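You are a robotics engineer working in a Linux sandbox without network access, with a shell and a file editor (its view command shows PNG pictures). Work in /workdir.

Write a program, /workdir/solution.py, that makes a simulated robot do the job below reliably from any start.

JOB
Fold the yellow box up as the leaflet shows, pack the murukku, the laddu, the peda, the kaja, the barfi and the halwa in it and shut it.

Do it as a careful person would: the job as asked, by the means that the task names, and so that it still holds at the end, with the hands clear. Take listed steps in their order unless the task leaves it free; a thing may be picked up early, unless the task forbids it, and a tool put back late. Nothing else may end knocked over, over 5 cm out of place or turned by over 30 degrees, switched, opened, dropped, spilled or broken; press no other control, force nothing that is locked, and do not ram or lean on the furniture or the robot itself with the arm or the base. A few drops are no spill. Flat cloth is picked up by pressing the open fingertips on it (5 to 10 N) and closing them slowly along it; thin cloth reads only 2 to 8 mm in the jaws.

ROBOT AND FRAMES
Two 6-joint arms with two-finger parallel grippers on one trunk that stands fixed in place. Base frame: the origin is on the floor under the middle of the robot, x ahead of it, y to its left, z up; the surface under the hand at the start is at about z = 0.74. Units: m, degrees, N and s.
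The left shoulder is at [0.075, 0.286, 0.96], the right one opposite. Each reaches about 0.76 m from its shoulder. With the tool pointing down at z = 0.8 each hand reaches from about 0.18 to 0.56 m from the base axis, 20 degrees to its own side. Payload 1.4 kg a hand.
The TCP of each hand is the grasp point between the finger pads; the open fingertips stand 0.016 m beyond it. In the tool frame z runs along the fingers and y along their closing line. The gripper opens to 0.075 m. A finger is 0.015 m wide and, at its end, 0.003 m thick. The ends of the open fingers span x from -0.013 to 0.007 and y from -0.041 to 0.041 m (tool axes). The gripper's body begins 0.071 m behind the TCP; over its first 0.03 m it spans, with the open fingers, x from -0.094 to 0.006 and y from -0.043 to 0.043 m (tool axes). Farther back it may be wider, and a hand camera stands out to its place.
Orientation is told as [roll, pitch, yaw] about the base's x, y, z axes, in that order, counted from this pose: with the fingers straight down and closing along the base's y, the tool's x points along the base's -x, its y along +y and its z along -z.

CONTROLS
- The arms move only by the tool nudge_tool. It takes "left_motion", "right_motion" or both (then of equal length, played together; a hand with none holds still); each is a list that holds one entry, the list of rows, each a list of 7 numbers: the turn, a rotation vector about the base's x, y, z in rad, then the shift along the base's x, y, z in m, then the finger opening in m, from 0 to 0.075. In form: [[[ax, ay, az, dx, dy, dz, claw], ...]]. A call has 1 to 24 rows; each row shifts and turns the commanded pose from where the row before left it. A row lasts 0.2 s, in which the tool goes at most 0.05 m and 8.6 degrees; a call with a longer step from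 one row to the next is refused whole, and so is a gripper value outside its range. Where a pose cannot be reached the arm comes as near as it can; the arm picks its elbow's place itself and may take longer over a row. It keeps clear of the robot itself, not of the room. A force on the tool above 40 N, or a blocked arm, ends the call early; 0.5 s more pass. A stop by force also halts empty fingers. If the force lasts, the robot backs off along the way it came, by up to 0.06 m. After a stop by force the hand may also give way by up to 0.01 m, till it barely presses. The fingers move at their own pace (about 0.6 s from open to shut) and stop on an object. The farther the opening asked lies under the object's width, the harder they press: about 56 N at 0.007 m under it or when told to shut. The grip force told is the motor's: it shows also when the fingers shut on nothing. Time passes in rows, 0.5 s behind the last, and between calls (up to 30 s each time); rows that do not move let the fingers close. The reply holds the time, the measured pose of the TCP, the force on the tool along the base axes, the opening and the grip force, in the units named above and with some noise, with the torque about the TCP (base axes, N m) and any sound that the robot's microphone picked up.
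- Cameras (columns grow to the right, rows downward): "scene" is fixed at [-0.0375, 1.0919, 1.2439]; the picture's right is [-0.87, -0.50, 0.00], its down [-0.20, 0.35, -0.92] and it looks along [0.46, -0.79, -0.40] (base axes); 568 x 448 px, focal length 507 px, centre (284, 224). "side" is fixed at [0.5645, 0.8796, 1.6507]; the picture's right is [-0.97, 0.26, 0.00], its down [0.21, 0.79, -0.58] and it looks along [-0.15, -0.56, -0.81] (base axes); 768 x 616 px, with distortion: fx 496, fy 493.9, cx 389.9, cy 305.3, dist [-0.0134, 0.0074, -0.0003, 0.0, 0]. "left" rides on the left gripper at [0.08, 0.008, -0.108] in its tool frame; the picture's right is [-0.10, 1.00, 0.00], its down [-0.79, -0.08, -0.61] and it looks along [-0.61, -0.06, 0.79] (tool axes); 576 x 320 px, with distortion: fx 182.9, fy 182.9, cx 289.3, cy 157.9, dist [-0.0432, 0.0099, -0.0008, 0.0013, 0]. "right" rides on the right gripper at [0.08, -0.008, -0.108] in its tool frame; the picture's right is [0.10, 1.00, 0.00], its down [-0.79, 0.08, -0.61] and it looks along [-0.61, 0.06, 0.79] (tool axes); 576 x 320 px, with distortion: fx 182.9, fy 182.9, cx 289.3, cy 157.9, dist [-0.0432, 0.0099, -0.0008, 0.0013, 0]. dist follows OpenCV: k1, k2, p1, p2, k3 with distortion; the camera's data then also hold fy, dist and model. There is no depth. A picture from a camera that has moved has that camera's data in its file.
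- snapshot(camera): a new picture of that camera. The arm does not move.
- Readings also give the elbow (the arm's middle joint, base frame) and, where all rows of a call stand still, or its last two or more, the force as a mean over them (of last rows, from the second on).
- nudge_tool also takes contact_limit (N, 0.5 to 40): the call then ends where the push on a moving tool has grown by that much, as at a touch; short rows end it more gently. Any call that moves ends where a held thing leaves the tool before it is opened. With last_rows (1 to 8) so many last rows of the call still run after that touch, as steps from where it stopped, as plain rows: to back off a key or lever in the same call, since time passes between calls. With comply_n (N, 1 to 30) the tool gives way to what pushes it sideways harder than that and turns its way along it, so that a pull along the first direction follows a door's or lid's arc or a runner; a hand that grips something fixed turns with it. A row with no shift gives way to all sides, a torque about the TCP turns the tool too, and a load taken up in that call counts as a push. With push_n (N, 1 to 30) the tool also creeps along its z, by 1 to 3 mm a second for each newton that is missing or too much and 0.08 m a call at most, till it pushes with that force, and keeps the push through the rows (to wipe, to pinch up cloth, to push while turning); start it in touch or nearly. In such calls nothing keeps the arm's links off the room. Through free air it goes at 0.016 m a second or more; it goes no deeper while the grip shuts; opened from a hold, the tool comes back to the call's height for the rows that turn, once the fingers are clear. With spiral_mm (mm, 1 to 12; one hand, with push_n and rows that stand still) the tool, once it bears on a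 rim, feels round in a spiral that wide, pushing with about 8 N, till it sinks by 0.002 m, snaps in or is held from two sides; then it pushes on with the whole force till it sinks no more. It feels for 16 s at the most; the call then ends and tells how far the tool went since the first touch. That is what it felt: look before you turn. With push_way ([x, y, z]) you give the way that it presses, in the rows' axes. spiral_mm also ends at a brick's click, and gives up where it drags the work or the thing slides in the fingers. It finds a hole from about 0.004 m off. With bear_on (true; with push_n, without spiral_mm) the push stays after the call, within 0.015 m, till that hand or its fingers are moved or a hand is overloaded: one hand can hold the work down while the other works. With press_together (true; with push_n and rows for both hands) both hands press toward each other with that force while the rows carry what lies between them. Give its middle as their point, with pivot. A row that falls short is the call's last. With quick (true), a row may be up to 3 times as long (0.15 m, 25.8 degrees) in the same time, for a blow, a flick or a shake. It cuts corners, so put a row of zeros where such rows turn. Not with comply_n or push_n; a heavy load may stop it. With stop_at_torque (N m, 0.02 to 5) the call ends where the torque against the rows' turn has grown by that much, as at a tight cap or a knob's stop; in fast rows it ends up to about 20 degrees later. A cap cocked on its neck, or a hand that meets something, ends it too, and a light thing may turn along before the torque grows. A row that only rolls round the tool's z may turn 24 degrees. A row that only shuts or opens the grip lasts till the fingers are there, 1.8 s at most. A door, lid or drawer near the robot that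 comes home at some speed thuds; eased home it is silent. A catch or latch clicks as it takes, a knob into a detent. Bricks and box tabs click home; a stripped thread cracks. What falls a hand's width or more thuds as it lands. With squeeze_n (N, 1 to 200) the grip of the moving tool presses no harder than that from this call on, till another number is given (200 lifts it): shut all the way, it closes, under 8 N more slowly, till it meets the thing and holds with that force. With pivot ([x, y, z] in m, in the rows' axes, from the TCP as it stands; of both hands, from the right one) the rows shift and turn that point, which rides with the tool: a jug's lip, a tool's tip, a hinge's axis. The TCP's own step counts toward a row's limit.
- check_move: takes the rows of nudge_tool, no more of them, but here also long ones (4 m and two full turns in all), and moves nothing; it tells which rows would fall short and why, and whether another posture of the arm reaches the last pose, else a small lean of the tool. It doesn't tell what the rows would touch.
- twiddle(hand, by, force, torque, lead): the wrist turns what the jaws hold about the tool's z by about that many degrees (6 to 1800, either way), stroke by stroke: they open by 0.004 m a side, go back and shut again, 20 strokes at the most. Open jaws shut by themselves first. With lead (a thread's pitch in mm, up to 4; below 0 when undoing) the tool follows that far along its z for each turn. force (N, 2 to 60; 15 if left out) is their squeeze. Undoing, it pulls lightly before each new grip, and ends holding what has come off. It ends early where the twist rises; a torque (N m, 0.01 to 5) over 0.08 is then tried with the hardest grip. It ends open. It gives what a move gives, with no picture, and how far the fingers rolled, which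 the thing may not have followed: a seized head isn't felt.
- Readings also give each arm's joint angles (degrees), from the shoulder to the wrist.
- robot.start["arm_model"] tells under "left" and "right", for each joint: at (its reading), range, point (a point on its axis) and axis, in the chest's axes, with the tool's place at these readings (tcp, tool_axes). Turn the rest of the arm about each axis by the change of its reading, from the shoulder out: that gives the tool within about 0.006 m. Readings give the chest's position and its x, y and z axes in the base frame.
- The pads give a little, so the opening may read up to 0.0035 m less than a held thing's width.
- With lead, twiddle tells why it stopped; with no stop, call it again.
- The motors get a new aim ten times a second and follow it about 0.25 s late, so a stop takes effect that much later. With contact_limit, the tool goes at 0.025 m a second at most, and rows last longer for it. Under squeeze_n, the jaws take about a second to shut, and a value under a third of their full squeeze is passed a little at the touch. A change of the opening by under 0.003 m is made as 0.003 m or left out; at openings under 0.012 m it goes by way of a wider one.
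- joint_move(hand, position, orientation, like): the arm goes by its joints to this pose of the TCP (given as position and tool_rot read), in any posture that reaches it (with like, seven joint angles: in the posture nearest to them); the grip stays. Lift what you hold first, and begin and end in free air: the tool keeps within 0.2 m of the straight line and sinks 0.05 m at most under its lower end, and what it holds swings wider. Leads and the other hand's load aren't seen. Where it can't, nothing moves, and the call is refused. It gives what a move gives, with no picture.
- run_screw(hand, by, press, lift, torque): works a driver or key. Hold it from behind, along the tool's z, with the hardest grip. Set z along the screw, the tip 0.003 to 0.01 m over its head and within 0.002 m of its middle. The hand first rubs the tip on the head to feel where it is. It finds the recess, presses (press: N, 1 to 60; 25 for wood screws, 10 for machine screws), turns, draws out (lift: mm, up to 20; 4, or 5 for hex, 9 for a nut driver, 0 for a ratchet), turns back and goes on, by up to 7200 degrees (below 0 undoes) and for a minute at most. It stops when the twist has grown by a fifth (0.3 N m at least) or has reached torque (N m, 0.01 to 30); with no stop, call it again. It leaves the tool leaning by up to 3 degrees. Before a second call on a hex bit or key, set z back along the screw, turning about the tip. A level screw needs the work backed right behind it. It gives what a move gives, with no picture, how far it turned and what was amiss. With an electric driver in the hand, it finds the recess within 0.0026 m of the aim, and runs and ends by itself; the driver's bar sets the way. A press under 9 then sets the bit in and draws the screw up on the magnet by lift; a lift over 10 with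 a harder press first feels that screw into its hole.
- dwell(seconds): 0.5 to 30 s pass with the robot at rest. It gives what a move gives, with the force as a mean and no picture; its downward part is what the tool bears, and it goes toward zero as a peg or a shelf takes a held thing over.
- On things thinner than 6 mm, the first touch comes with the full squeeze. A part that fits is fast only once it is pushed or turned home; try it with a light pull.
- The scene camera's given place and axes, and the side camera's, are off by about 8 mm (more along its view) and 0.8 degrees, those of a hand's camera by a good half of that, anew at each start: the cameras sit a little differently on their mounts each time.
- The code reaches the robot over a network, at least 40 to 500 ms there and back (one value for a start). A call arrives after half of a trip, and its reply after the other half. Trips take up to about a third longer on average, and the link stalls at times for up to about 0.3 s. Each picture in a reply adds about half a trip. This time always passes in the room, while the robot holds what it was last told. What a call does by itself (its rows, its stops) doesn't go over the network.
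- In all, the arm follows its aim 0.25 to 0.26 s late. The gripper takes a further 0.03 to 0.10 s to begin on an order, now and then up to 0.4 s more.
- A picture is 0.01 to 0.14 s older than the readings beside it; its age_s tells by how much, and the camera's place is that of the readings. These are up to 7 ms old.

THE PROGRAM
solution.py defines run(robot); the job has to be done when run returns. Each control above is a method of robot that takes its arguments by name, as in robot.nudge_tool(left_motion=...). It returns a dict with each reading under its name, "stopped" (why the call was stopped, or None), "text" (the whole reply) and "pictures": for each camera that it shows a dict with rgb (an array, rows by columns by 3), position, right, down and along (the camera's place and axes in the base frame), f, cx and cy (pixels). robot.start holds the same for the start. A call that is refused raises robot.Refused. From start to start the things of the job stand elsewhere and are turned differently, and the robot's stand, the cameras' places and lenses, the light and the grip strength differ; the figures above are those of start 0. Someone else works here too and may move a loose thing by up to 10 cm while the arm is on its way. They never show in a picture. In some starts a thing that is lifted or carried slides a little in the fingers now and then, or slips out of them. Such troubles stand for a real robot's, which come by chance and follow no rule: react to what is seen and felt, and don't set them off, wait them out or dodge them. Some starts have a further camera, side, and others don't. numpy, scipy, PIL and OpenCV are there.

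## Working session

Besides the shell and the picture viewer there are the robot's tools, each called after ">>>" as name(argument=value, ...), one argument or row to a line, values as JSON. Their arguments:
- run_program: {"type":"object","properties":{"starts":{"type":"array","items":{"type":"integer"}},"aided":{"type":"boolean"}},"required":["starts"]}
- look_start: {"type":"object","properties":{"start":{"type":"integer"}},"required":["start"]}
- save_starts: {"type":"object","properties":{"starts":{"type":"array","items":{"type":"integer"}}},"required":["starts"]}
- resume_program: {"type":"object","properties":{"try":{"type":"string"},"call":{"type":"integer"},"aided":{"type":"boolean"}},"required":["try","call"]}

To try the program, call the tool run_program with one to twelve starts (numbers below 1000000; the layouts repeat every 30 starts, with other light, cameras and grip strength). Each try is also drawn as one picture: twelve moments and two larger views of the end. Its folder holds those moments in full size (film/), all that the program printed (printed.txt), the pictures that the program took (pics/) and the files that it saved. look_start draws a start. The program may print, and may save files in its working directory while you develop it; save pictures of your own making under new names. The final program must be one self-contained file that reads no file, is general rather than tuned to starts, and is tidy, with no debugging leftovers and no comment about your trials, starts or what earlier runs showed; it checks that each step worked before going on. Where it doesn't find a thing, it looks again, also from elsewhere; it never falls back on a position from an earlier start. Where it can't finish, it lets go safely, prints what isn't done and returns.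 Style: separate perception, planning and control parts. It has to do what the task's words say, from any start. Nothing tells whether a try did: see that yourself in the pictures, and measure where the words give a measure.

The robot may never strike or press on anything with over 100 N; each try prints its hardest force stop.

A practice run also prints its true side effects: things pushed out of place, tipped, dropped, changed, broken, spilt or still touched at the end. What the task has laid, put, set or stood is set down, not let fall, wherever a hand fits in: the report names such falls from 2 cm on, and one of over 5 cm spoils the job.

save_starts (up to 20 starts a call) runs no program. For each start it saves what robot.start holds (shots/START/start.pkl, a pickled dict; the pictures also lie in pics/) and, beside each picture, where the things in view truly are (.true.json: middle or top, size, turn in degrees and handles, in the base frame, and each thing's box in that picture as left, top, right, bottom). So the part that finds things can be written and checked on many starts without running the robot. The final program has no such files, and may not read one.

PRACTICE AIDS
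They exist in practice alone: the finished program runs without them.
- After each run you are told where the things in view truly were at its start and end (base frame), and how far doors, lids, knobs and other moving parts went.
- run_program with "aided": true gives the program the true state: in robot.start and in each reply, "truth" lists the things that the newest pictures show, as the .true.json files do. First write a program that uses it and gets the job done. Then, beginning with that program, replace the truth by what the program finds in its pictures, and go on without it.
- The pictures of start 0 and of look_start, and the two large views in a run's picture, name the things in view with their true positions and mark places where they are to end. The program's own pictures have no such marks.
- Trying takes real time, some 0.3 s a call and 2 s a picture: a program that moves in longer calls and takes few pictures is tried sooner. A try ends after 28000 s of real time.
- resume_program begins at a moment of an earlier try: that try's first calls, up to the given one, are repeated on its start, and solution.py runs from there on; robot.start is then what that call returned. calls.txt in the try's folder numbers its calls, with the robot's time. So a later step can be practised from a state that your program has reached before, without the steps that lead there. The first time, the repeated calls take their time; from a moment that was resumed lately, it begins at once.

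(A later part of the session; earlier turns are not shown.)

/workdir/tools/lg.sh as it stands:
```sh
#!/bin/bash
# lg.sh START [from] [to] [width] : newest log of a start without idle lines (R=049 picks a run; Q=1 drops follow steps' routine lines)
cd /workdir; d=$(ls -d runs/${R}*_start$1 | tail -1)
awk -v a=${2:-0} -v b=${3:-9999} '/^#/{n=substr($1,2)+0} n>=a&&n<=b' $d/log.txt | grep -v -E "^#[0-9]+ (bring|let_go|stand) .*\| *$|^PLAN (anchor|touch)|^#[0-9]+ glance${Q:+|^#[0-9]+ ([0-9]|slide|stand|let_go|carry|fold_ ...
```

```bash
cd /workdir; cat src/c_steps.py
```

```text
# A push on a flap: the poses, the way of the push, the force that goes with it besides, and the openings.
Stroke = collections.namedtuple("Stroke", "poses ways forces grips")

FRONT = ("front wall", "wall top", "inner wall")
HOLD, PIN = 15.0, 18.0      # N with which one hand holds the floor down, and against a hard push
# Keys of the front wall's way up and over the ears; see front_stroke.
ROLL = [(85, 8, 7, 1, 1, 0, 0), (90, 14, 13, 1, 1.5, 0, 0), (90, 50, 13, 1, 2, 0, 0.04), (88, 78, 13, 0.5, 0, 2, 0.06),
        (88, 90, 30, 0.5, 0, 2, 0.048), (89, 90, 57, 0, 0, 2, 0.033)]
BITE = np.r_[0.064, 0.064, 0.026, np.zeros(7), 0.026, 0.026]                # the openings along the path of a bite
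# The tuck flap's way in: the angles of lid and flap, mm from the flap's hinge, the share of the lean, N ahead and N down.
TUCK = np.array([(48, 49, 25, 1.0, 0.0, 0.0), (58, 54, 25, 1.0, 0.0, 0.0), (67, 64, 25, 1.0, 0.0, 1.0), (68, 90, 25, 1.0, 2.5, 1.0),
                 (69, 116, 25, 1.0, 4.5, 1.0), (73, 116, 25, 1.0, 4.0, 4.0), (77, 112, 23, 0.95, 3.0, 5.0),
                 (81, 104, 12, 0.35, 1.5, 5.5), (87, 45, 2, 0.0, 0.0, 6.0), (90, 0, 5, -0.1, 0.0, 7.0)])
SLOTS = np.array([(u, v) for u in (-0.028, 0.042) for v in (-0.054, 0.0, 0.054)])   # places for sweets in the box


def sprung(angle):
    """The angle to which a hinge springs back from a fold."""
    return 0.6 * (angle - 12.0)


def side_stroke(box, name, axes, first, last):
    """Shut fingers press against a side's free edge and take it from one angle to another."""
    angles = np.arange(first, last + 0.5)
    flap, depth = box.frame(name, angles), np.interp(first, (0, 17, 45, 60), (0.0, 0.015, 0.015, 0.009))
    points = apply(flap, [0.0515, side_of(name) * 0.03, -CARD / 2]) - depth * np.where(angles[:, None] < 90, Z, flap[:, :3, 0])
    inward = np.interp(angles, (10, 25, 50, 80, 100), (11.0, 9.0, 4.0, 2.0, 0.5) if depth > 0.003 else [12.0] * 5)
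    ways = flap[:, :3, 2] * np.minimum(1.0, (angles - first) / (12 + 0.6 * first))[:, None]
    poses = placed(axes, points + 0.004 * box.frame(name, 0.0)[:3, 0] + bulge(axes, -Z) * Z)
    return Stroke(poses, ways, -inward[:, None] * flap[:, :3, 0], 0.0 * angles)


def ear_stroke(box, name, axes, last):
    """Shut fingers sweep an ear round, low down at first."""
    angles = np.r_[np.arange(box.angles[name] - 16.0, last - 2.0, 4.0), last]
    flap = box.frame(name, angles)
    ways, heights = flap[:, :3, 2], np.interp(angles, (5, 100), (0.009, 0.026)) * np.sign(flap[0, 2, 1])
    points = (flap @ shift(np.interp(angles, (40, 90), (0.053, 0.044)), heights, -CARD / 2))[:, :3, 3]
    poses = placed(axes, points - np.maximum(bulge(axes, ways), bulge(axes, ways, 0.022)) * ways * [1, 1, 0])
    return Stroke(poses, ways, 0.0 * ways, 0.0 * angles)


def front_stroke(box, axes, keys, depth):
    """The far finger takes the inner wall's free edge along.

    Each key holds the angles of the front wall, the wall top and the inner wall, the force along the card,
    the shares of the push that go across the card and straight down, and the opening.
    """
    totals = np.array(keys)[:, :3].sum(1)
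    angles = np.arange(totals[0], totals[-1] + 0.5)
    *folds, inward, normal, down, grips = (np.interp(angles, totals, column) for column in zip(*keys))
    flap = box.folded(dict(zip(FRONT, folds))).frame("inner wall")
    across = (inverse(box.pose) @ axes)[..., 1, 3:]
    points = (apply(flap, [0.05, 0.0, -CARD / 2]) + 0.003 * (np.abs(across) > 0.036) * flap[:, :3, 0] + across * box.pose[:3, 1]
              - depth * np.where(angles[:, None] < 90, Z, flap[:, :3, 0])
              - (grips / 2 + np.interp(angles, (170, 190), (0.004, 0.0)))[:, None] * box.pose[:3, 0])
    return Stroke(placed(axes, points + bulge(axes, -Z) * Z), normal[:, None] * flap[:, :3, 2] - down[:, None] * Z,
                  -inward[:, None] * flap[:, :3, 0], grips)


def front_keys(box):
    """The keys of the front wall's whole way from where it stands."""
    wall, top, inner = (box.angles[name] for name in FRONT)
    flat = wall + top + inner < 60.0
    keys = [(wall, top, inner, 7 * flat, 0, 0, 0), (wall + 20, top + 7, inner + 7, 4 * flat, 1, 0, 0)]
    return keys + [key for key in ROLL if sum(key[:3]) > sum(keys[1][:3]) + 5.0 and key[1] > min(top, 80.0)]


def lid_course(box, totals):
    """How the back wall and the lid share these angles when they are first lifted."""
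    lid = np.interp(totals, (30.0, 101.0, 140.0), (7.0, 10.0, 49.0))
    return box.folded({"back wall": totals - lid, "lid": lid})


def lid_stroke(box, axes, side, totals):
    """Shut fingers that reach under a wing take the lid through these angles."""
    lid = lid_course(box, totals).frame("lid")
    poses = placed(axes, apply(lid, [0.085, 0.135 * side, -0.008]) + 0.033 * axes[..., :3, 2])
    return Stroke(poses, lid[:, :3, 2], np.zeros((len(totals), 3)), 0.0 * totals)


def bites(box, name, spots, slants, last):
    """Paths on which wide jaws take a flap of the lid askew, shut on it, twist it and let it go, and their costs."""
    first, rest = box.angles[name], sprung(last)
    paths, costs, pinches = [], [], pinch_poses([(0.016, t) for t in spots], 180.0 + slants)
    for skew in (25.0, 35.0, 45.0, 55.0):
        angles = np.r_[[first + skew] * 3, np.linspace(first + skew, last, 5), (last + rest) / 2, [rest] * 3]
        depth = 0.043 * (np.cos(np.radians(skew)) - 1.0)
        aside = (0.043 * np.sin(np.radians(skew)) + (0.016 + depth) * np.tan(np.radians(skew))) / 2
        offsets = shift(np.r_[[depth] * 3, np.zeros(9)], 0.0, np.r_[[-aside] * 3, np.zeros(9)])
        paths.append(box.frame(name, angles) @ offsets @ pinches[:, None] @ shift(z=np.r_[-0.05, np.zeros(10), -0.045]))
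        costs.append((skew / 70.0) ** 2 + 0.5 * (1.0 + pinches[:, 0, 2]))
    return np.concatenate(paths), np.concatenate(costs)


def wing_stroke(box, side, first, last):
    """Shut fingers press a wing in and go down with the lid, their lean changing from the first to the last.

    Gives the stroke and the box as it goes.
    """
    wing, inward = ("left" if side > 0 else "right") + " wing", -side * box.pose[:3, 1]
    totals = np.linspace(box.angles["back wall"] + box.angles["lid"], 160.0, 16)[[0, 0, 0, *range(16)]]
    shares = [(totals[0], box.angles["lid"])] + [key for key in ((95.0, 33.0), (131.0, 41.0), (181.0, 90.0)) if key[0] > totals[0] + 10.0]
    lid = np.interp(totals, *zip(*shares))
    course = box.folded({"back wall": totals - lid, "lid": lid, "left wing": 100.0, "right wing": 100.0})
    drive = (-np.outer(np.interp(totals, (57.0, 95.0, 131.0), (0.0, 1.2, 1.4)), Z)
             - np.outer(np.interp(totals, (57.0, 85.0, 131.0), (0.0, 0.35, 0.1)), box.pose[:3, 0]))
    share = np.r_[0.0, 0.0, 0.5, np.ones(16)]
    axes = box.pose @ leaning(first + (last - first) * np.interp(totals, (57.0, 130.0), (0.0, 1.0)),
                              -side * np.interp(totals, (50.0, 85.0, 130.0), (8.0, 17.0, 22.0)))
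    flap = course.frame(wing, box.angles[wing] * (1.0 - share) + 100.0 * share)
    points = (apply(flap, [0.043, -side * 0.105, -CARD / 2]) - np.r_[0.022, [0.004] * 18][:, None] * inward
              - 0.019 * np.where(share[:, None] > 0.0, flap[:, :3, 0], course.frame("lid")[:, :3, 2]))
    return Stroke(placed(axes, points), share[:, None] * inward, drive, 0.0 * share), course


def tuck_stroke(box, ahead, left, yaw, across):
    """The near finger pushes the tuck flap in; then the hand turns upright, so that the far one pushes the lid down."""
    lid, tuck, reach, lean, push, press = TUCK.T
    flap = box.folded({"back wall": 90.0, "lid": lid, "tuck flap": tuck}).frame("tuck flap")
    axes = box.pose @ leaning(ahead * lean, left, yaw)
    points = (flap @ shift(reach / 1000, across, -CARD / 2))[..., :3, 3] - 0.018 * np.sign(yaw)[..., None] * axes[..., :3, 1]
    return Stroke(placed(axes, points), None, np.outer(push, box.pose[:3, 0]) - np.outer(press, Z), np.full(len(lid), 0.036))


def sweet_blocks(sweets, without=()):
    return [Block(pose, np.multiply(SWEETS[name], [-0.45, -0.45, 0.0]), np.multiply(SWEETS[name], [0.45, 0.45, 1.0]))
            for name, pose in sweets.items() if name not in without]


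def free_spots(packed):
    """The places in the box that the packed sweets leave free, moved aside where one of them lies in the way."""
    taken = np.reshape([pose[:2, 3] for pose in packed.values()], (-1, 2))
    spots = np.delete(SLOTS, linear_sum_assignment(cdist(taken, SLOTS))[1], 0)
    for _ in range(30):
        apart = spots[:, None] - np.r_[spots, taken]
        spots = spots + 0.4 * (unit(apart) * np.maximum(0.052 - norm(apart), 0.0)[..., None]).sum(1)
        spots = np.clip(spots, (-0.04, -0.06), (0.046, 0.06))
    return np.c_[spots, np.full(len(spots), CARD)]


def transfers(hand, name, pose, spots, blocks):
    """Options to take a sweet to one of the spots, with the number of the spot for each."""
    length, width, height = SWEETS[name]
    radial, *onward = (bearing(*(point[:2] - hand.arm.points[0, :2])) for point in [pose[:3, 3], *spots])
    own = bearing(*pose[:2, 0])
    heading, ahead, left = grid(radial + np.arange(-60, 61, 20) if name in ROUND else own + np.arange(0, 360, 90),
                                (0, 12, 22, 30, 37, 44, 51), (-30, -20, -10, 0, 10, 20, 30))
    axes = turn(Z, heading) @ leaning(ahead, left)
    depths = np.minimum((height / 2 - 0.003 - bulge(axes, -Z) - (width / 2 + 0.004) * np.abs(axes[:, 2, 1:2])) / -axes[:, 2, 2:3], 0.01)
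    grasps = placed(axes, apply(pose, [0.0, 0.0, height / 2]) + depths * axes[:, :3, 2])
    costs = ahead / 150 + np.abs(left) / 15 + 1.5 * (name == "kaja") * (np.abs(wrap(heading - own, 180.0)) > 45.0)
    takes = Options(hand, shift(z=np.array([0.08, 0.03, 0.0])) @ grasps[:, None], costs, blocks, min(length + 0.026, WIDE), keep=24)
    take, spot, spin = (column.astype(int) for column in grid(range(24), range(len(spots)), range(-60, 61, 20)))
    take, spot, spin = (column[take < len(takes.scores)] for column in (take, spot, spin))
    moves = shift(*spots[spot].T) @ turn(Z, np.array(onward)[spot] - radial + spin) @ shift(*-pose[:3, 3])
    puts = Options(hand, moves[:, None] @ takes.paths[take], np.abs(spin) / 400 - takes.scores[take], blocks, length + 0.01, keep=len(take))
    puts.paths = np.concatenate([takes.paths[take[puts.numbers]], puts.paths], 1)
    return puts, spot[puts.numbers]


def correction(name, planned, found):
    """The small move from a sweet's planned pose to where a close look has found it."""
    if found is not None:
        spin = 0.0 if name in ROUND else wrap(turn_between(planned, found[1])[2], 90.0 if name == "barfi" else 180.0)
        if norm((found[1] - planned)[:3, 3]) < 0.012 and abs(spin) < 25.0:
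            return placed(turn(Z, spin / 2) @ planned, found[1][:3, 3]) @ inverse(planned)
    raise Failure(f"the {name} is not where it was")


def first_plan(poses, planning):
    """The first of these poses of the box for which a plan is found, and that plan."""
    for pose in poses:
        with contextlib.suppress(Failure):
            return pose, planning(pose)
    raise Failure("the hands have no room, wherever the box lies")


class Planner:
    """Chooses the hands and their paths for each step. A plan holds the working hand first, then the helping one."""

    def __init__(self, hands):
        self.hands = hands
        self.pairs = [hands, hands[::-1]]
        self.fixed, self.tray, self.tray_edge = [], [], None

    def furnish(self, tray=None, leaflet=None):
        """Take note of where the tray and the leaflet are."""
        if tray is not None:
            self.tray = [Block(tray, TRAY * [-0.51, -0.51, 0.0], TRAY * [0.51, 0.51, 1.0]), Block(tray, [-0.115, -0.07, 0.0], [0.115, 0.075, 0.04])]
            self.tray_edge = apply(tray, TRAY * [[-0.5, 0.5, 0.0], [0.5, 0.5, 0.0]])[:, 1].max()
        if leaflet is not None:
            self.fixed = [Block(np.eye(4), [leaflet[0] - 0.01, leaflet[1] - 0.005, 0.7], [1.0, 1.2, 1.02])]

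    def blocks(self, box=None, without=()):
        return self.fixed + self.tray + (panel_blocks(box, without) if box else [])

    def places(self, box, x, reluctance):
        """Poses for the box about this far ahead and just clear of the tray, best first. Its own pose is among them."""
        def gaps(poses):
            shape = Box(poses, box.angles if box.angles["left side"] > 60.0 else {})
            balls = np.pad(shape.edges(slice(None, None, 3))[0], ((0, 0), (0, 0), (0, 1)))
            beside = np.where(balls[..., 2] < TABLE_Z + 0.045, balls[..., 1] - self.tray_edge, 1.0)
            return np.min([beside] + [block.gaps(balls) for block in self.fixed], (0, 2))

        ys, rated = np.arange(0.0, 0.4, 0.004), []
        for ahead, yaw in itertools.product((0.0, -0.015, 0.015, -0.03, 0.03), (0.0, -10.0, 10.0)):
            poses = shift(x + ahead, ys, TABLE_Z) @ turn(Z, yaw)
            rated += list(poses[gaps(poses) > 0.026][:13:6])
        rated += [box.pose] * bool(gaps(box.pose[None])[0] > 0.0)
        return sorted(rated, key=lambda pose: abs(pose[0, 3] - x) / 0.015 + abs(pose[1, 3]) / 0.03 + abs(bearing(*pose[:2, 0])) / 7.0
                      - reluctance * (pose is box.pose))[:24]

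    def views(self, box, targets, wish):
        """Poses from which the cameras see their targets. The wish gives the left hand's lean, yaw and distance."""
        ahead, left, yaw, distance = grid(*(value + step * np.arange(-2, 3) for value, step in zip(wish, (10, 10, 20))),
                                          wish[3] * np.array([1.0, 1.2, 1.4]))
        costs = ((ahead - wish[0]) ** 2 + (left - wish[1]) ** 2 + (yaw - wish[2]) ** 2 / 4) / 600 + 2.0 * distance / wish[3]
        options = []
        for hand, target in zip(self.hands, targets):
            sight = hand.arm.eye[:3, 3] + np.outer(distance, unit([-0.36, 0.0, 1.0]))
            poses = shift(*target) @ leaning(ahead, hand.side * left, hand.side * yaw) @ shift(*-sight.T)
            options.append(Options(hand, np.stack([poses, shift(z=-0.03) @ poses], 1), costs, self.blocks(box)))
        return {hand: path[0] for hand, path in best_pair([options, options[::-1]], "look").items()}

    def slide(self, box, target):
        """Both hands stand on the flat card and slide it."""
        options = []
        for hand in self.hands:
            spots = [(u, 0.05) for u in (-0.06, -0.02, 0.02, 0.06)]
            if box.angles[hand.name + " side"] < 3.0:
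                spots = [(-0.12, 0.075), (-0.04, 0.12), (0.02, 0.12)]
            poses, costs = press_poses(box.pose, np.array(spots) * [1, hand.side])
            costs += 3.0 * np.abs(apply(inverse(box.pose), poses[:, :3, 3])[:, 0] - 0.02)
            free = Options(hand, poses[:, None], costs, self.blocks(box), keep=500)
            paths = np.concatenate([free.paths, target @ inverse(box.pose) @ free.paths], 1)
            options.append(Options(hand, paths, 1.0 - free.scores, self.blocks()))
        return best_pair([options, options[::-1]], "slide the box")

    def carry(self, box, target):
        """Both hands come in from the sides, take the box between them and go out again at the target."""
        options, move = [], target @ inverse(box.pose)
        ahead, left, yaw = grid((0, 12, 24, 34, 42), (8, 16, 24), (-60, -30, 0, 30, 60))
        for hand in self.hands:
            inward = -hand.side * box.pose[:3, 1]
            axes = box.pose @ leaning(ahead, -hand.side * left, yaw)
            touch = placed(axes, apply(box.pose, [0.0, hand.side * 0.098, 0.036]) - bulge(axes, inward) * inward)
            aside = shift(*(-0.022 * inward)) @ touch
            options.append(Options(hand, np.stack([aside, touch, move @ touch, move @ aside], 1), 1.0 + axes[:, 2, 2], self.blocks()))
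        return best_pair([options], "move the box")

    def with_hold(self, box, stroke, costs, force, touched, spots, task, swept=()):
        """One hand makes one of the stroke's paths while the other holds the floor down on one of the spots."""
        holds, awkward = press_poses(box.pose, spots)
        return best_pair([(Options(worker, stroke.poses, costs, self.blocks(box, touched), stroke.grips, force),
                           Options(helper, holds[:, None], awkward, [*self.blocks(box), *swept], force=-HOLD * Z))
                          for worker, helper in self.pairs], task)

    def raise_side(self, box, name):
        side, ahead = side_of(name), np.arange(0.0, 31.0, 5.0)
        stroke = side_stroke(box, name, (box.pose @ leaning(ahead, -2.0 * side))[:, None], 0.0, 140.0)
        stroke.poses[:, 0, :3, 3] += 0.008 * side * box.pose[:3, 1]
        force = 6.0 * stroke.ways + stroke.forces * np.linspace(1.0, 0.0, len(stroke.ways))[:, None] ** 2
        return self.with_hold(box, stroke, ahead / 60, force, (name,), [(u, -side * 0.025) for u in (-0.06, -0.03, 0.0)], "raise the " + name)

    def fold_ear(self, box, name, last):
        """The finger has to lean outward: a push near the ear's top would tip the side in and jam the ear."""
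        side = side_of(name)
        ahead, left, yaw = grid((0, 12, 24, 34), (6, 12, 18, 24, 30), range(-150, 151, 25))
        axes = (box.pose @ leaning(ahead, -side * left, yaw))[:, None]
        ways = box.frame(name, np.arange(2.0, 40.0, 4.0))[:, :3, 2] * [1, 1, 0]
        overhangs = (bulge(axes, ways, 0.04) - bulge(axes, ways))[..., 0].max(1) > -0.001
        costs = np.where(overhangs & (box.angles[name] < 40.0), np.inf, 3.0 * (1.0 + axes[:, 0, 2, 2]))
        stroke = ear_stroke(box, name, axes, last)
        spots = [(u, -side * v) for u in (-0.06, -0.02, 0.02, 0.06) for v in (0.02, 0.05)]
        return self.with_hold(box, stroke, costs, 2.0 * stroke.ways, (name, Box.PARENT[name]), spots, "fold the " + name)

    def tip_over(self, box):
        """One hand takes the box by a front ear and tips it over the front wall's hinge."""
        hinge, options = box.frame("front wall", 0.0), []
        moves = hinge @ turn(Y, np.linspace(0.0, 50.0, 11)) @ inverse(hinge)
        pinches = np.concatenate([box.frame(hand.name + " front ear") @ pinch_poses(
            [(r, -hand.side * 0.017) for r in (0.03, 0.044)], hand.side * 90 + np.arange(-45, 46, 15)) for hand in self.hands])
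        for hand in self.hands:
            free = Options(hand, pinches[:, None] @ shift(z=np.array([0.0, -0.06])), np.zeros(len(pinches)), self.blocks(box), 0.034)
            costs = 0.5 * (3.0 + free.paths[:, 0, 2, 2]) - free.scores
            options.append(Options(hand, moves @ free.paths[:, :1], costs, self.blocks(), force=-6.0 * Z))
        return best_one(options, "tip the box")

    def roll_front(self, box):
        left, yaw, across = grid((-8, -4, 0, 4, 8), (-90, 90), (-0.054, -0.024, 0.0, 0.024, 0.054))
        axes = (box.pose @ shift(y=across) @ leaning(2.0, left, yaw))[:, None]
        stroke = front_stroke(box, axes, [(0, 0, 0, 0, 0, 0, 0)] + ROLL, 0.0)
        stroke.poses[:, 0, :3, 3] -= 0.012 * box.pose[:3, 0]
        stroke.poses[:, 200:, 2, 3] += 0.012
        spots = [(u, v) for u in (0.005, 0.035) for v in (-0.065, -0.045, -0.025, 0.025, 0.045, 0.065)]
        swept = [panel_block(box.folded({"front wall": 90.0, "wall top": top}), "inner wall") for top in range(-15, 106, 20)]
        return self.with_hold(box, stroke, np.abs(left) / 12 + np.abs(across), 3.5 * stroke.ways + stroke.forces,
                              FRONT + ("left front ear", "right front ear"), spots, "roll the front wall", swept)

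    def lift_lid(self, box, target):
        """One hand draws the box to the target by its front wall and tilts it; the other reaches under a wing."""
        moved, choices = box.at(target), []
        ahead, left, yaw = grid((0, 8, 16, 24, 32), (45, 55, 65, 75), (-20, 0, 20))
        totals = np.r_[23.0, np.linspace(23.0, 130.0, 9)]
        held = lid_course(box.at(np.array([box.pose, target, tilted(target, 17.0)])), np.array([7.0, 130.0, 7.0]))
        pinches = box.frame("front wall", 90.0) @ shift(z=0.0034) @ pinch_poses(
            [(0.027, t) for t in np.linspace(-0.072, 0.072, 9)], 180.0 + np.arange(-50, 51, 10))
        for worker, helper in self.pairs:
            axes = target @ leaning(0.0, -worker.side * left) @ turn(-Y, ahead) @ turn(Z, yaw)
            stroke = lid_stroke(moved, axes[:, None], worker.side, totals)
            stroke.poses[:, 0] = stroke.poses[:, 0] @ shift(z=-0.06)
            blocks = self.blocks(lid_course(moved, np.maximum(totals, 31.0)), (worker.name + " wing", "lid"))
            choices.append((Options(worker, stroke.poses, (ahead + 75 - left) / 70, blocks, 0.0, 2.0 * stroke.ways),
                            Options(helper, held.pose @ inverse(box.pose) @ pinches[:, None], 0.5 * (1.0 + pinches[:, 2, 2]),
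                                    self.blocks(held, FRONT + ("left front ear", "right front ear")), 0.04)))
        return best_pair(choices, "lift the lid")

    def crease_wings(self, box):
        """Both wings are bitten at once, so that neither hand turns the box."""
        options = []
        for hand in self.hands:
            name = hand.name + " wing"
            paths, costs = bites(box, name, -hand.side * np.array([0.08, 0.1, 0.12]), -hand.side * np.arange(-40, 51, 10), 108.0)
            options.append(Options(hand, paths, costs, self.blocks(box, (name, "lid")), BITE))
        return best_pair([options], "crease the wings")

    def crease_tuck(self, box):
        """One hand bites the tuck flap while the other holds the front wall."""
        paths, costs = bites(box, "tuck flap", (-0.04, 0.0, 0.04), np.arange(-60, 61, 15), 122.0)
        pinches = box.frame("front wall", 90.0) @ shift(z=0.0034) @ pinch_poses(
            [(0.027, t) for t in np.linspace(-0.072, 0.072, 9)], 180.0 + np.arange(-50, 51, 10))
        return best_pair([(Options(worker, paths, costs, self.blocks(box, ("tuck flap", "lid")), BITE),
                           Options(helper, pinches[:, None] @ shift(z=np.array([-0.05, 0.0])), 0.5 * (1.0 + pinches[:, 2, 2]),
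                                   self.blocks(box, FRONT + ("left front ear", "right front ear")), 0.04))
                          for worker, helper in self.pairs], "crease the tuck flap")

    def pack(self, box, loose, packed):
        """Share the free spots out among the loose sweets and give the plan for the first of them."""
        waiting, sweets = [name for name in SWEETS if name in loose], loose | {name: box.pose @ pose for name, pose in packed.items()}
        spots = apply(box.pose, free_spots(packed))
        scores, plans = np.full((len(waiting), len(spots)), -100.0), {}
        for (k, name), hand in itertools.product(enumerate(waiting), self.hands):
            options, numbers = transfers(hand, name, sweets[name], spots, self.fixed + panel_blocks(box) + sweet_blocks(sweets, waiting[:k + 1]))
            for spot, best in zip(*np.unique(numbers, return_index=True)):
                if options.scores[best] > scores[k, spot]:
                    scores[k, spot], plans[k, spot] = options.scores[best], {hand: options.paths[best]}
        spot = linear_sum_assignment(scores, maximize=True)[1][0]
        note('pack', waiting[0], spot, scores[linear_sum_assignment(scores, maximize=True)])  # DEV
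        if (0, spot) not in plans:
            raise Failure("no hand has room to pack the " + waiting[0])
        return plans[0, spot]

    def lower_lid(self, box):
        first, last = grid((12, 20, 28, 36), (4, 12, 20))
        options = []
        for hand in self.hands:
            stroke, course = wing_stroke(box, hand.side, first[:, None], last[:, None])
            blocks = self.blocks(course, (hand.name + " wing", hand.name + " side", "lid"))
            options.append(Options(hand, stroke.poses, 1.0 + stroke.poses[:, :, 2, 2].mean(1), blocks, 0.0, stroke.forces + 6.0 * stroke.ways))
        return best_pair([options], "lower the lid")

    def tuck_in(self, box):
        """One hand stands behind the box as a stop while the other tucks the flap in."""
        ahead, left, yaw, across = (column[:, None] for column in grid((25, 32), (-12, 0, 12), (-90, 90), (-0.04, 0.0, 0.04)))
        stroke = tuck_stroke(box, ahead, left, yaw, across)
        costs = (np.abs(left) / 60 + 3.0 * np.abs(across) + (32 - ahead) / 70)[:, 0]
        back = box.pose[:3, 0]
        axes = box.pose @ leaning(*grid((0, 8, 16), (-25, -12, 0, 12, 25), (-60, -30, 0, 30, 60)))
        stops = placed(axes, apply(box.pose, [0.089, 0.0, 0.03]) + np.maximum(bulge(axes, -back), bulge(axes, -back, 0.024)) * back)
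        stops = np.stack([shift(*(0.012 * back)) @ stops, stops], 1)
        return best_pair([(Options(worker, stroke.poses, costs, self.blocks(), stroke.grips, stroke.forces),
                           Options(helper, stops, 1.0 + axes[:, 2, 2], self.blocks())) for worker, helper in self.pairs], "tuck the flap in")
```

```bash
cd /workdir; cat src/e_job.py
```

```text
# ======================================================================== the job

# Wishes for the left hand's view (the right one mirrors it): lean ahead, lean to the left, yaw and distance.
CALIBRATION = [(5, -10, -40, 0.3), (0, 0, -85, 0.24), (25, -25, -30, 0.26), (30, 0, 20, 0.3),
               (5, -25, 60, 0.25), (0, 0, 10, 0.34), (0, 15, -20, 0.22), (15, -5, -55, 0.21)]
OUTLOOKS = [(10, -12, -45, 0.28), (0, -5, -20, 0.33), (10, -25, -75, 0.3)]
# The poses that the box should have before it's worked on differ in how far ahead it lies.
NEAREST, NEAR, MIDDLE, FAR = 0.34, 0.365, 0.42, 0.445


def spread(spans):
    """A doubt: all the ways in which some hinges may stand, each within its span of angles."""
    return dict(zip(spans, grid(*(np.arange(*span) for span in spans.values()))))


def about(box, names, span, step):
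    return spread({name: (box.angles[name] - span, box.angles[name] + span + 1.0, step) for name in names})


class Job:
    """Takes the steps in their order, looks after each and repeats what did not work."""

    def __init__(self, rig):
        self.rig, self.planner = rig, Planner(rig.hands)
        self.box = self.tray = None
        self.doubts = []                    # how hinges may have changed since the last look
        self.loose, self.packed = {}, {}    # poses of sweets, in the base frame and in the box's
        self.bends = {}                     # how far hinges have been overbent
        self.wary = True

    def steps(self):
        """For each step: its name, what does it, and the least angles that show it done."""
        steps = [("raise the " + name, functools.partial(self.raise_side, name), {name: 88.5}) for name in ("right side", "left side")]
        for name in ("right front ear", "left front ear", "right back ear", "left back ear"):
            steps.append(("fold the " + name, functools.partial(self.fold_ear, name), {name: 83.0}))
        return steps + [
            ("roll the front wall over", self.close_front, {"front wall": 84.0, "inner wall": 85.0}),
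            ("raise the back wall", self.lift_lid, {"back wall": 28.0, "lid": 9.0}),
            ("fold the wings", self.crease_wings, {"left wing": 42.0, "right wing": 42.0}),
            ("fold the tuck flap", self.crease_tuck, {"tuck flap": 50.0}),
            ("pack the sweets", self.pack, None),
            ("shut the lid", self.shut, {"back wall": 84.0, "lid": 86.0, "tuck flap": 84.0})]

    def reached(self, goal, slack=0.0):
        return all(self.box.angles[name] > least - slack for name, least in goal.items())

    def achieve(self, act, goal):
        if goal is None:
            return act()
        for slack in (0.0, 0.0, 1.0, 3.0, 4.0, 5.0, 5.0):
            if self.reached(goal, slack):
                return
            self.attempt(act)
            self.look()
        if not self.reached(goal, 5.0):
            raise Failure("it did not work, though tried again and again")

    def attempt(self, act):
        try:
            act()
        except Failure as failure:
            print("Trying again:", failure)
            self.rig.retreat()
            return False
        return True

    # ---- looking

    def take_views(self, targets, wish):
        for hand in self.rig.hands:
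            hand.grip = 0.0
        self.rig.bring(self.planner.views(self.box, targets, wish), self.planner.blocks(self.box))
        return self.rig.views()

    def survey(self):
        """Find the blank, the tray and the leaflet, and calibrate the arms."""
        views, self.box = self.rig.views(self.rig.robot.start), Box(shift(0.4, 0.1, TABLE_Z))
        for yaw in (10.0, -15.0, 30.0):
            for hand in self.rig.hands:
                hand.grip = 0.0
            self.rig.bring({hand: shift(0.32, 0.08 + 0.16 * hand.side, 0.96) @ leaning(5.0, 0.0, yaw) for hand in self.rig.hands}, [])
            views += self.rig.views()
            self.box = find_blank(views, self.box)[0]
            self.planner.furnish(leaflet=find_leaflet(views, self.box))
            views = []
            for wish in CALIBRATION:
                with contextlib.suppress(Failure):
                    views += self.take_views(apply(self.box.pose, [(0.0, 0.08, 0.0), (0.0, -0.1, 0.0)]), wish)
            (self.box, share), self.tray = find_blank(views, self.box), find_tray(views)
            note('survey', len(views), round(share, 2), np.round(find_leaflet(views, self.box), 2).tolist())  # DEV
            if len(views) >= 10 and share > 0.85 and self.tray is not None:
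                return self.planner.furnish(self.tray, find_leaflet(views, self.box))
            views = []
        raise Failure("the blank and the tray were not found")

    def look(self):
        """Find the box anew, with the angles of the hinges that are in doubt."""
        points = self.box.edges(Box.moved_by([name for doubt in self.doubts for name in doubt] or ["floor"]))[0]
        target = (self.box.pose[:3, 3] + points.mean(0)) / 2
        for *wish, distance in OUTLOOKS:
            with contextlib.suppress(Failure):
                views = self.take_views([target, target], (*wish, distance))
                found = find_box(views, self.box, self.doubts)
                found = self.judge(views, found)  # DEV
                if found:
                    tray = find_tray(views)
                    self.box, self.doubts, self.tray = found, [], self.tray if tray is None else tray
                    return self.planner.furnish(self.tray)
        raise Failure("the box was not found")

    def look_for_sweets(self):
        """Find every sweet that isn't known to be in the box, and check on those that are."""
        found = {}
        middle = (self.box.pose + self.tray)[:3, 3] / 2
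        for targets, wish in (([self.box.pose[:3, 3], self.tray[:3, 3]], (0, 0, 0, 0.27)),
                              ([self.box.pose[:3, 3], self.tray[:3, 3]], (10, 0, -30, 0.33)),
                              ([self.box.pose[:3, 3], middle], (0, -10, -60, 0.3)), ([middle, self.tray[:3, 3]], (10, 0, 20, 0.33))):
            with contextlib.suppress(Failure):
                for view in self.take_views(targets, wish):
                    for name, fit in find_sweets(view, self.tray, self.sweets()).items():
                        found[name] = min(fit, found.get(name, fit), key=lambda fit: fit[0])
            self.judge_sweets(found)  # DEV
            if all(name in found or name in self.packed for name in SWEETS):
                break
        self.loose = {}
        for name, (_, pose) in found.items():
            self.packed[name] = inverse(self.box.pose) @ pose
            if (np.abs(self.packed[name][:2, 3]) > (0.086, 0.096)).any():
                self.loose[name] = pose
                del self.packed[name]

    def sweets(self):
        return self.loose | {name: self.box.pose @ pose for name, pose in self.packed.items()}

    def check_box(self, views):
        """Make sure that the box has not been moved, unless it has just been looked for because of that."""
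        self.wary = not (self.wary and box_has_moved(views, self.box))
        self.judge_glance(views)  # DEV
        if not self.wary:
            raise Failure("the box is not where it was")

    # ---- getting ready

    def approach(self, goals, grips=(0.0, 0.0)):
        for hand, grip in zip(goals, grips):
            hand.grip = grip
        self.rig.bring({hand: hand.parked() for hand in self.rig.hands} | goals, self.planner.blocks(self.box))
        self.check_box([self.rig.view(hand) for hand in goals])

    def hover(self, plan, height=0.06):
        self.approach({hand: shift(z=height) @ path[0] for hand, path in plan.items()})

    def move_box(self, target):
        """Carry the box by its sides once the ears brace them; until then, slide it."""
        if min(self.box.angles[name] for name in Box.PANELS if "ear" in name) > 50.0:
            plan = self.planner.carry(self.box, target)
            self.hover(plan, 0.04)
            self.doubts = [spread({name + " side": (76, 104, 3)}) for name in HANDS]
            carry(self.rig, self.box, target, plan)
        else:
            plan = self.planner.slide(self.box, target)
            self.hover(plan)
            slide(self.rig, self.box, target, plan)
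        self.box = self.box.at(target)

    def station(self, x, planning, *details, reluctance=1.8):
        """Have the box lie about this far ahead, at a pose for which the step can be planned, and give that plan."""
        for moves in range(1, 5):
            pose, plan = first_plan(self.planner.places(self.box, x, reluctance * moves), lambda pose: planning(self.box.at(pose), *details))
            if pose is self.box.pose:
                return plan
            self.move_box(pose)
            self.look()
        raise Failure("the box does not come to lie where the hands have room")

    def overbend(self, name, first, rest):
        """How far to bend a hinge for it to come to this rest, going by where it came to rest the last time."""
        short = rest - self.box.angles[name]
        self.bends[name] = min(self.bends.get(name, first) + (short < 25.0) * np.clip(short / 0.6, 0.0, 10.0), first + 16.0)
        return self.bends[name]

    # ---- the steps

    def raise_side(self, name):
        plan = self.station(NEAR, self.planner.raise_side, name)
        self.hover(plan, 0.06 + 0.04 * (self.box.angles[name] > 30.0))
        ears = [name.replace("side", end) for end in ("front ear", "back ear")]
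        bend = self.overbend(name, 156.0, 92.0)
        box, self.box = self.box, self.box.folded({name: 92.0})
        self.doubts = [spread({name: (0, 110, 3)})] + [spread({ear: (-52, 20, 4)}) for ear in ears]
        raise_side(self.rig, box, name, bend, plan)

    def fold_ear(self, name):
        last = self.overbend(name, 160.0, 89.0)
        plan = self.station(MIDDLE if "front" in name else NEAR, self.planner.fold_ear, name, last)
        self.hover(plan)
        box, self.box = self.box, self.box.folded({name: sprung(last)})
        self.doubts = [spread({Box.PARENT[name]: (66, 112, 3)}), spread({name: (-50, 130, 3)})]
        fold_ear(self.rig, box, name, last, plan)

    def close_front(self):
        if self.box.angles["front wall"] < 12.0:
            plan = self.station(FAR, self.planner.tip_over)
            self.approach({hand: path[0] @ shift(z=-0.06) for hand, path in plan.items()}, [0.034])
            self.box = self.box.folded({"front wall": 21.0})
            self.doubts = [spread({"front wall": (0, 50, 2)})] + [spread({name + " side": (70, 104, 3)}) for name in HANDS]
            tip_over(self.rig, plan)
            self.look()
        if not self.reached({"front wall": 12.0}):
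            raise Failure("the front wall still lies flat")
        if not self.reached({"left side": 89.0, "right side": 89.0}):
            self.move_box(self.box.pose)
            self.look()
        plan = self.station(FAR, self.planner.roll_front)
        self.hover(plan)
        self.doubts = [spread({"front wall": (0, 92, 5), "wall top": (0, 80, 18), "inner wall": (0, 60, 25)})]
        if roll_front(self.rig, self.box, plan):
            self.box = self.box.folded(dict.fromkeys(FRONT, 90.0))
            self.doubts = [spread({name + " back ear": (60, 110, 3)}) for name in HANDS]

    def lift_lid(self):
        for name in ("right back ear", "left back ear"):
            if not self.reached({name: 80.0}):
                self.fold_ear(name)
                self.look()
        target, plan = first_plan(self.planner.places(self.box, NEAR, 0.0), functools.partial(self.planner.lift_lid, self.box))
        _, helper = plan
        self.approach({helper: plan[helper][0] @ shift(z=-0.06)}, [0.04])
        box, self.box = self.box.at(target), self.box.at(target).folded({"back wall": 40.0, "lid": 17.0})
        self.doubts = [spread({"back wall": (0, 70, 3), "lid": (0, 40, 5)})]
        lift_lid(self.rig, box, plan, self.planner.blocks(box.at(tilted(target, 17.0))))

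    def crease_wings(self):
        plan = self.station(NEAREST, self.planner.crease_wings)
        self.approach({hand: path[0] for hand, path in plan.items()}, [BITE[0], BITE[0]])
        self.box = self.box.folded({"left wing": 56.0, "right wing": 56.0})
        self.doubts = [about(self.box, ("back wall", "lid"), 9, 3)] + [spread({name + " wing": (0, 100, 5)}) for name in HANDS]
        bite(self.rig, plan)

    def crease_tuck(self):
        plan = self.station(NEAREST, self.planner.crease_tuck, reluctance=3.0)
        self.approach({hand: path[0] for hand, path in plan.items()}, [BITE[0], 0.04])
        self.box = self.box.folded({"tuck flap": 65.0})
        self.doubts = [about(self.box, ("back wall", "lid"), 9, 3), spread({"tuck flap": (0, 110, 5)})]
        crease_tuck(self.rig, plan)

    def pack(self):
        self.look_for_sweets()
        for _ in range(3 * len(SWEETS)):
            if self.loose and not (self.attempt(self.pack_next) and self.loose):
                self.look()
                self.look_for_sweets()
        if len(self.packed) < len(SWEETS):
            raise Failure("not in the box: " + ", ".join(name for name in SWEETS if name not in self.packed))

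    def pack_next(self):
        rig, name = self.rig, next(name for name in SWEETS if name in self.loose)
        (hand, path), = self.station(NEAREST, self.planner.pack, self.loose, self.packed, reluctance=4.0).items()
        hand.grip = min(SWEETS[name][0] + 0.026, WIDE)
        rig.bring({rig.other(hand): rig.other(hand).parked(), hand: path[0]}, self.planner.blocks(self.box))
        found = find_sweets(rig.view(hand), self.tray, self.sweets())
        self.judge_sweets({n: found[n] for n in found if n == name})  # DEV
        take = correction(name, self.loose[name], found.get(name)) @ path[:3]
        pick(rig, hand, take)
        try:
            rig.bring({hand: path[3]}, self.planner.blocks(self.box) + [Block(self.box.pose, [-0.1, -0.11, 0.0], [0.1, 0.11, 0.056])], GENTLE)
            self.check_box([rig.view(hand)])
        except Failure:
            if hand.holding():
                rig.bring({hand: take[0]}, self.planner.blocks(self.box), GENTLE)
                put(rig, hand, take)
            raise
        if not hand.holding():
            raise Failure(f"the {name} is not in the fingers")
        put(rig, hand, path[3:])
        self.packed[name] = inverse(self.box.pose) @ path[5] @ inverse(path[2]) @ self.loose.pop(name)

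    def shut(self):
        lowered = {"back wall": 80.0, "lid": 55.0}
        wings = [spread({name + " wing": (50, 92, 5)}) for name in HANDS]
        if not self.reached(lowered):
            plan = self.station(NEAREST, self.planner.lower_lid, reluctance=3.0)
            self.hover(plan, 0.04)
            box, self.box = self.box, self.box.folded({"back wall": 89.0, "lid": 68.0, "left wing": 89.0, "right wing": 89.0})
            self.doubts = [spread({"back wall": (30, 92, 4), "lid": (12, 90, 5)})] + wings
            lower_lid(self.rig, box, plan)
            self.look()
        if self.reached(lowered):
            plan = self.station(NEAREST, self.planner.tuck_in, reluctance=4.0)
            (worker, path), (helper, stops) = plan.items()
            self.approach({worker: path[0], helper: shift(z=0.06) @ stops[0]}, [0.036, 0.0])
            self.box = self.box.folded({"lid": 90.0, "tuck flap": 90.0})
            self.doubts = [spread({"back wall": (89, 70, -3), "lid": (91, 40, -3)}), spread({"tuck flap": (90, 45, -10)})]
            tuck_in(self.rig, self.box, plan)


def run(robot):
    job = Job(Rig(robot))
    steps = [("find the things", job.survey, None)] + job.steps()
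    for number, (_, act, goal) in enumerate(steps):
        try:
            job.achieve(act, goal)
        except (Failure, robot.Refused) as failure:
            print(f"Not done: {', '.join(task for task, _, _ in steps[number:])} ({failure}).")
            job.rig.retreat()
            break
    else:
        print("The box is folded, packed and shut.")
    with contextlib.suppress(Failure):
        job.rig.bring({hand: hand.parked() for hand in job.rig.hands}, job.planner.blocks(job.box))
```

```bash
cd /workdir; R=058 tools/lg.sh 0 42 100 200 | head -70; echo; R=058 tools/lg.sh 9 30 75 200 | head -50
```

```text
#42 LOOK 286/297 357,133,-1 e -1,0,0 
PLAN raise the right side r2:0.09 l55:0.96 gap 24
#48 raise_side l -30,25,5 e -2,2,-1 F -1,8,15 r -30,-152,1 e -2,2,0 F 1,-14,2 | 363,134,-2 
#49 pry -1 r -30,-152,1 e -2,2,1 F 1,-13,-1
#50 pry 1 r -30,-152,1 e -2,2,2 F 1,-13,-1 | rs=2 
#51 pry 3 r -30,-152,1 e -2,2,4 F 0,-12,-2 | rs=4 
#52 pry 5 r -30,-152,1 e -2,2,7 F 0,-13,-2 | rs=7 
#53 pry 7 r -30,-152,1 e -2,3,11 F 0,-13,-2 | rs=11 
#54 pry 9 r -30,-152,1 e -2,3,13 F -1,-14,-3 | rs=14 
#55 pry 11 r -30,-152,1 e 30,115,86 F -1,1,0 | 364,126,-1 rs=0 
#56 raise_side l -30,25,5 e 0,-4,-1 F 1,-5,10 r -30,-168,87 e 8,10,8 F 1,2,0 | 364,127,-1 
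#57 let_go l -30,25,65 e 1,-1,0 F 0,0,-0 r -30,-168,127 e 0,2,1 F 0,1,-1 | 364,128,-2 
#61 LOOK 286/293 358,127,-1 e -1,0,0 rs=0(+0) rfe=1(+1) rbe=-0(-0)
PLAN raise the right side r0:0.69 l56:0.96 gap 27
PLAN slide the box l0:1.00 r0:1.00 gap 96
#67 slide l 23,133,3 e 0,2,0 F -2,-1,6 r 29,-107,3 e 0,-2,0 F -4,-3,6 | 369,137,0 
#68 slide l 23,133,73 e 2,0,0 F 0,-1,-2 r 29,-107,73 e 1,1,1 F -1,0,-2
#72 LOOK 269/276 364,137,0 e 0,0,0 
PLAN raise the right side r0:0.57 l56:0.96 gap 26
#78 raise_side l 0,25,5 e -2,1,-1 F -1,8,16 r -30,-152,0 e -3,2,0 F -1,-13,3 | 369,138,0 
#79 pry -1 r -30,-152,0 e -1,4,4 F 0,-12,-1 | rs=4 
#80 pry 1 r -30,-152,0 e -1,4,5 F 1,-10,-2 | rs=5 
#81 pry 3 r -30,-152,0 e -1,4,7 F 1,-11,-2 | 369,138,-1 rs=7 
#82 pry 5 r -30,-152,0 e -1,4,10 F 1,-10,-4 | rs=11 
#83 pry 7 r -30,-152,0 e 7,87,56 F 0,0,-1 | 369,132,-1 rs=0 
#84 raise_side l 0,25,5 e -1,-4,-1 F 0,-4,10 r -30,-168,56 e -1,1,-2 F 2,2,0
#85 let_go l 0,25,65 e 1,-1,1 F 1,0,-1 r -30,-168,96 e -1,0,1 F -2,1,-1 | 369,133,-1 
#89 LOOK 286/291 364,133,0 e 0,0,0 rs=0(+0) rfe=1(+1) rbe=-0(-0)
PLAN raise the right side r2:0.04 l55:0.96 gap 26
#95 raise_side l -30,25,5 e -3,1,0 F 0,9,15 r -30,-152,1 e -3,3,0 F 0,-13,3 | 369,134,-1 
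#96 pry -1 r -30,-152,1 e -3,3,1 F 1,-12,-2
#97 pry 1 r -30,-152,1 e -3,3,2 F 0,-13,-2 | rs=1 
#98 pry 3 r -30,-152,1 e -3,3,4 F -1,-12,-2 | rs=4 
#99 pry 5 r -30,-152,1 e -3,3,8 F 0,-13,-2 | rs=8 
#100 pry 7 r -30,-152,1 e -3,3,10 F -1,-13,-3 | rs=11 

#30 DONE find t=39 real=41 cpu=9
PLAN raise the right side r0:0.61 l31:0.91 gap 42
PLAN slide the box l0:1.00 r0:1.00 gap 104
#35 slide l 30,130,3 e 0,3,0 F -3,-2,6 r -2,-108,3 e 2,-2,-1 F 5,-1,6 | 358,138,3 
#36 slide l 30,130,73 e 0,1,-2 F -1,0,-1 r -2,-108,73 e 2,0,2 F 1,0,-1
#40 LOOK 282/292 366,138,3 e -1,1,0 
PLAN raise the right side r4:-0.20 l55:0.96 gap 24
#46 raise_side l -30,25,5 e -2,2,0 F -2,10,18 r -30,-152,2 e -4,0,-1 F 2,-13,4 | 358,139,3 
#47 pry -1 r -30,-152,2 e -4,0,-1 F 0,-13,-1
#48 pry 1 r -30,-152,2 e -4,0,0 F 0,-13,-1
#49 pry 3 r -30,-152,2 e -5,0,2 F -2,-13,-2 | rs=3 
#50 pry 5 r -30,-152,2 e -4,1,6 F -1,-13,-3 | rs=8 
#51 pry 7 r -30,-152,2 e -5,1,7 F -2,-13,-3 | rs=9 
#52 pry 9 r -30,-152,2 e -4,2,11 F -2,-13,-4 | rs=14 
#53 pry 11 r -30,-152,2 e -3,4,18 F -4,-14,-2 | 359,139,3 rs=22 
#54 raise_side l -30,25,5 e 1,1,0 F 0,-2,13 r -30,-168,21 e 0,1,5 F 0,2,0 | 359,139,4 rs=5 
#55 raise_side l -30,25,5 e -1,2,0 F -2,10,17 r -30,-152,2 e 0,0,3 F -1,-12,0 | rs=6 
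#56 13/35 t6.0 r -30,-150,14 e 0,3,5 F 1,-10,-2 | rs=21 
#57 32/35 t5.3 r -30,-142,29 e 1,1,2 F 2,-7,-3 | 359,139,3 rs=36 
#58 raise_side l -30,25,5 e 1,1,-1 F 1,-2,15 r -30,-168,31 e 5,5,1 F 1,1,-1 | rs=14 
#59 raise_side l -30,25,5 e 0,2,0 F -2,9,18 r -30,-150,3 e -3,-1,0 F 0,-13,1 | rs=12 
#60 13/57 t6.0 r -30,-146,13 e -2,0,1 F 1,-8,-2 | rs=25 
#61 27/57 t5.9 r -30,-139,24 e -2,-2,1 F 0,-8,-2 | rs=39 
#62 40/57 t5.9 r -30,-130,31 e -2,-2,3 F -2,-8,1 | rs=52 
#63 53/57 t5.9 r -30,-120,37 e -2,3,5 F -3,-7,3 | rs=72 
#64 raise_side l -30,25,5 e 1,2,0 F -1,-2,13 r -30,-166,42 e -2,2,-1 F 1,2,-1 | rs=35 
#65 raise_side l -30,25,5 e 0,3,0 F -1,6,19 r -30,-143,19 e 0,-2,1 F -1,-9,4
#66 16/88 t5.0 r -30,-133,29 e 0,-1,0 F 0,-4,0 | rs=50 
#67 31/88 t5.1 r -30,-121,36 e 0,3,3 F -1,-6,1 | rs=71 
#68 51/88 t4.6 r -30,-104,40 e 0,4,2 F -1,-5,0 | rs=91 
#69 78/88 t4.2 r -30,-87,38 e -1,-4,2 F 0,-5,3 | rs=104 
#70 88/88 t4.7 r -30,-81,35 e -1,-7,0 F -2,-6,3 | rs=111 
#71 88/88 t5.6 r -30,-81,35 e -1,-5,-1 F -2,-7,4 | rs=117 
#72 88/88 t6.1 r -30,-81,35 e -1,-2,-3 F 0,-6,1 | rs=123 
#73 raise_side l -30,25,5 e 1,1,0 F -1,-2,12 r -30,-159,40 e -1,0,0 F 2,2,0 | rs=67 
#74 raise_side l -30,25,5 e 0,3,0 F 0,2,18 r -30,-122,42 e -2,0,-2 F 0,-2,2
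#75 16/83 t5.0 r -30,-108,46 e -2,-1,-2 F -2,-3,1 | rs=81 
```

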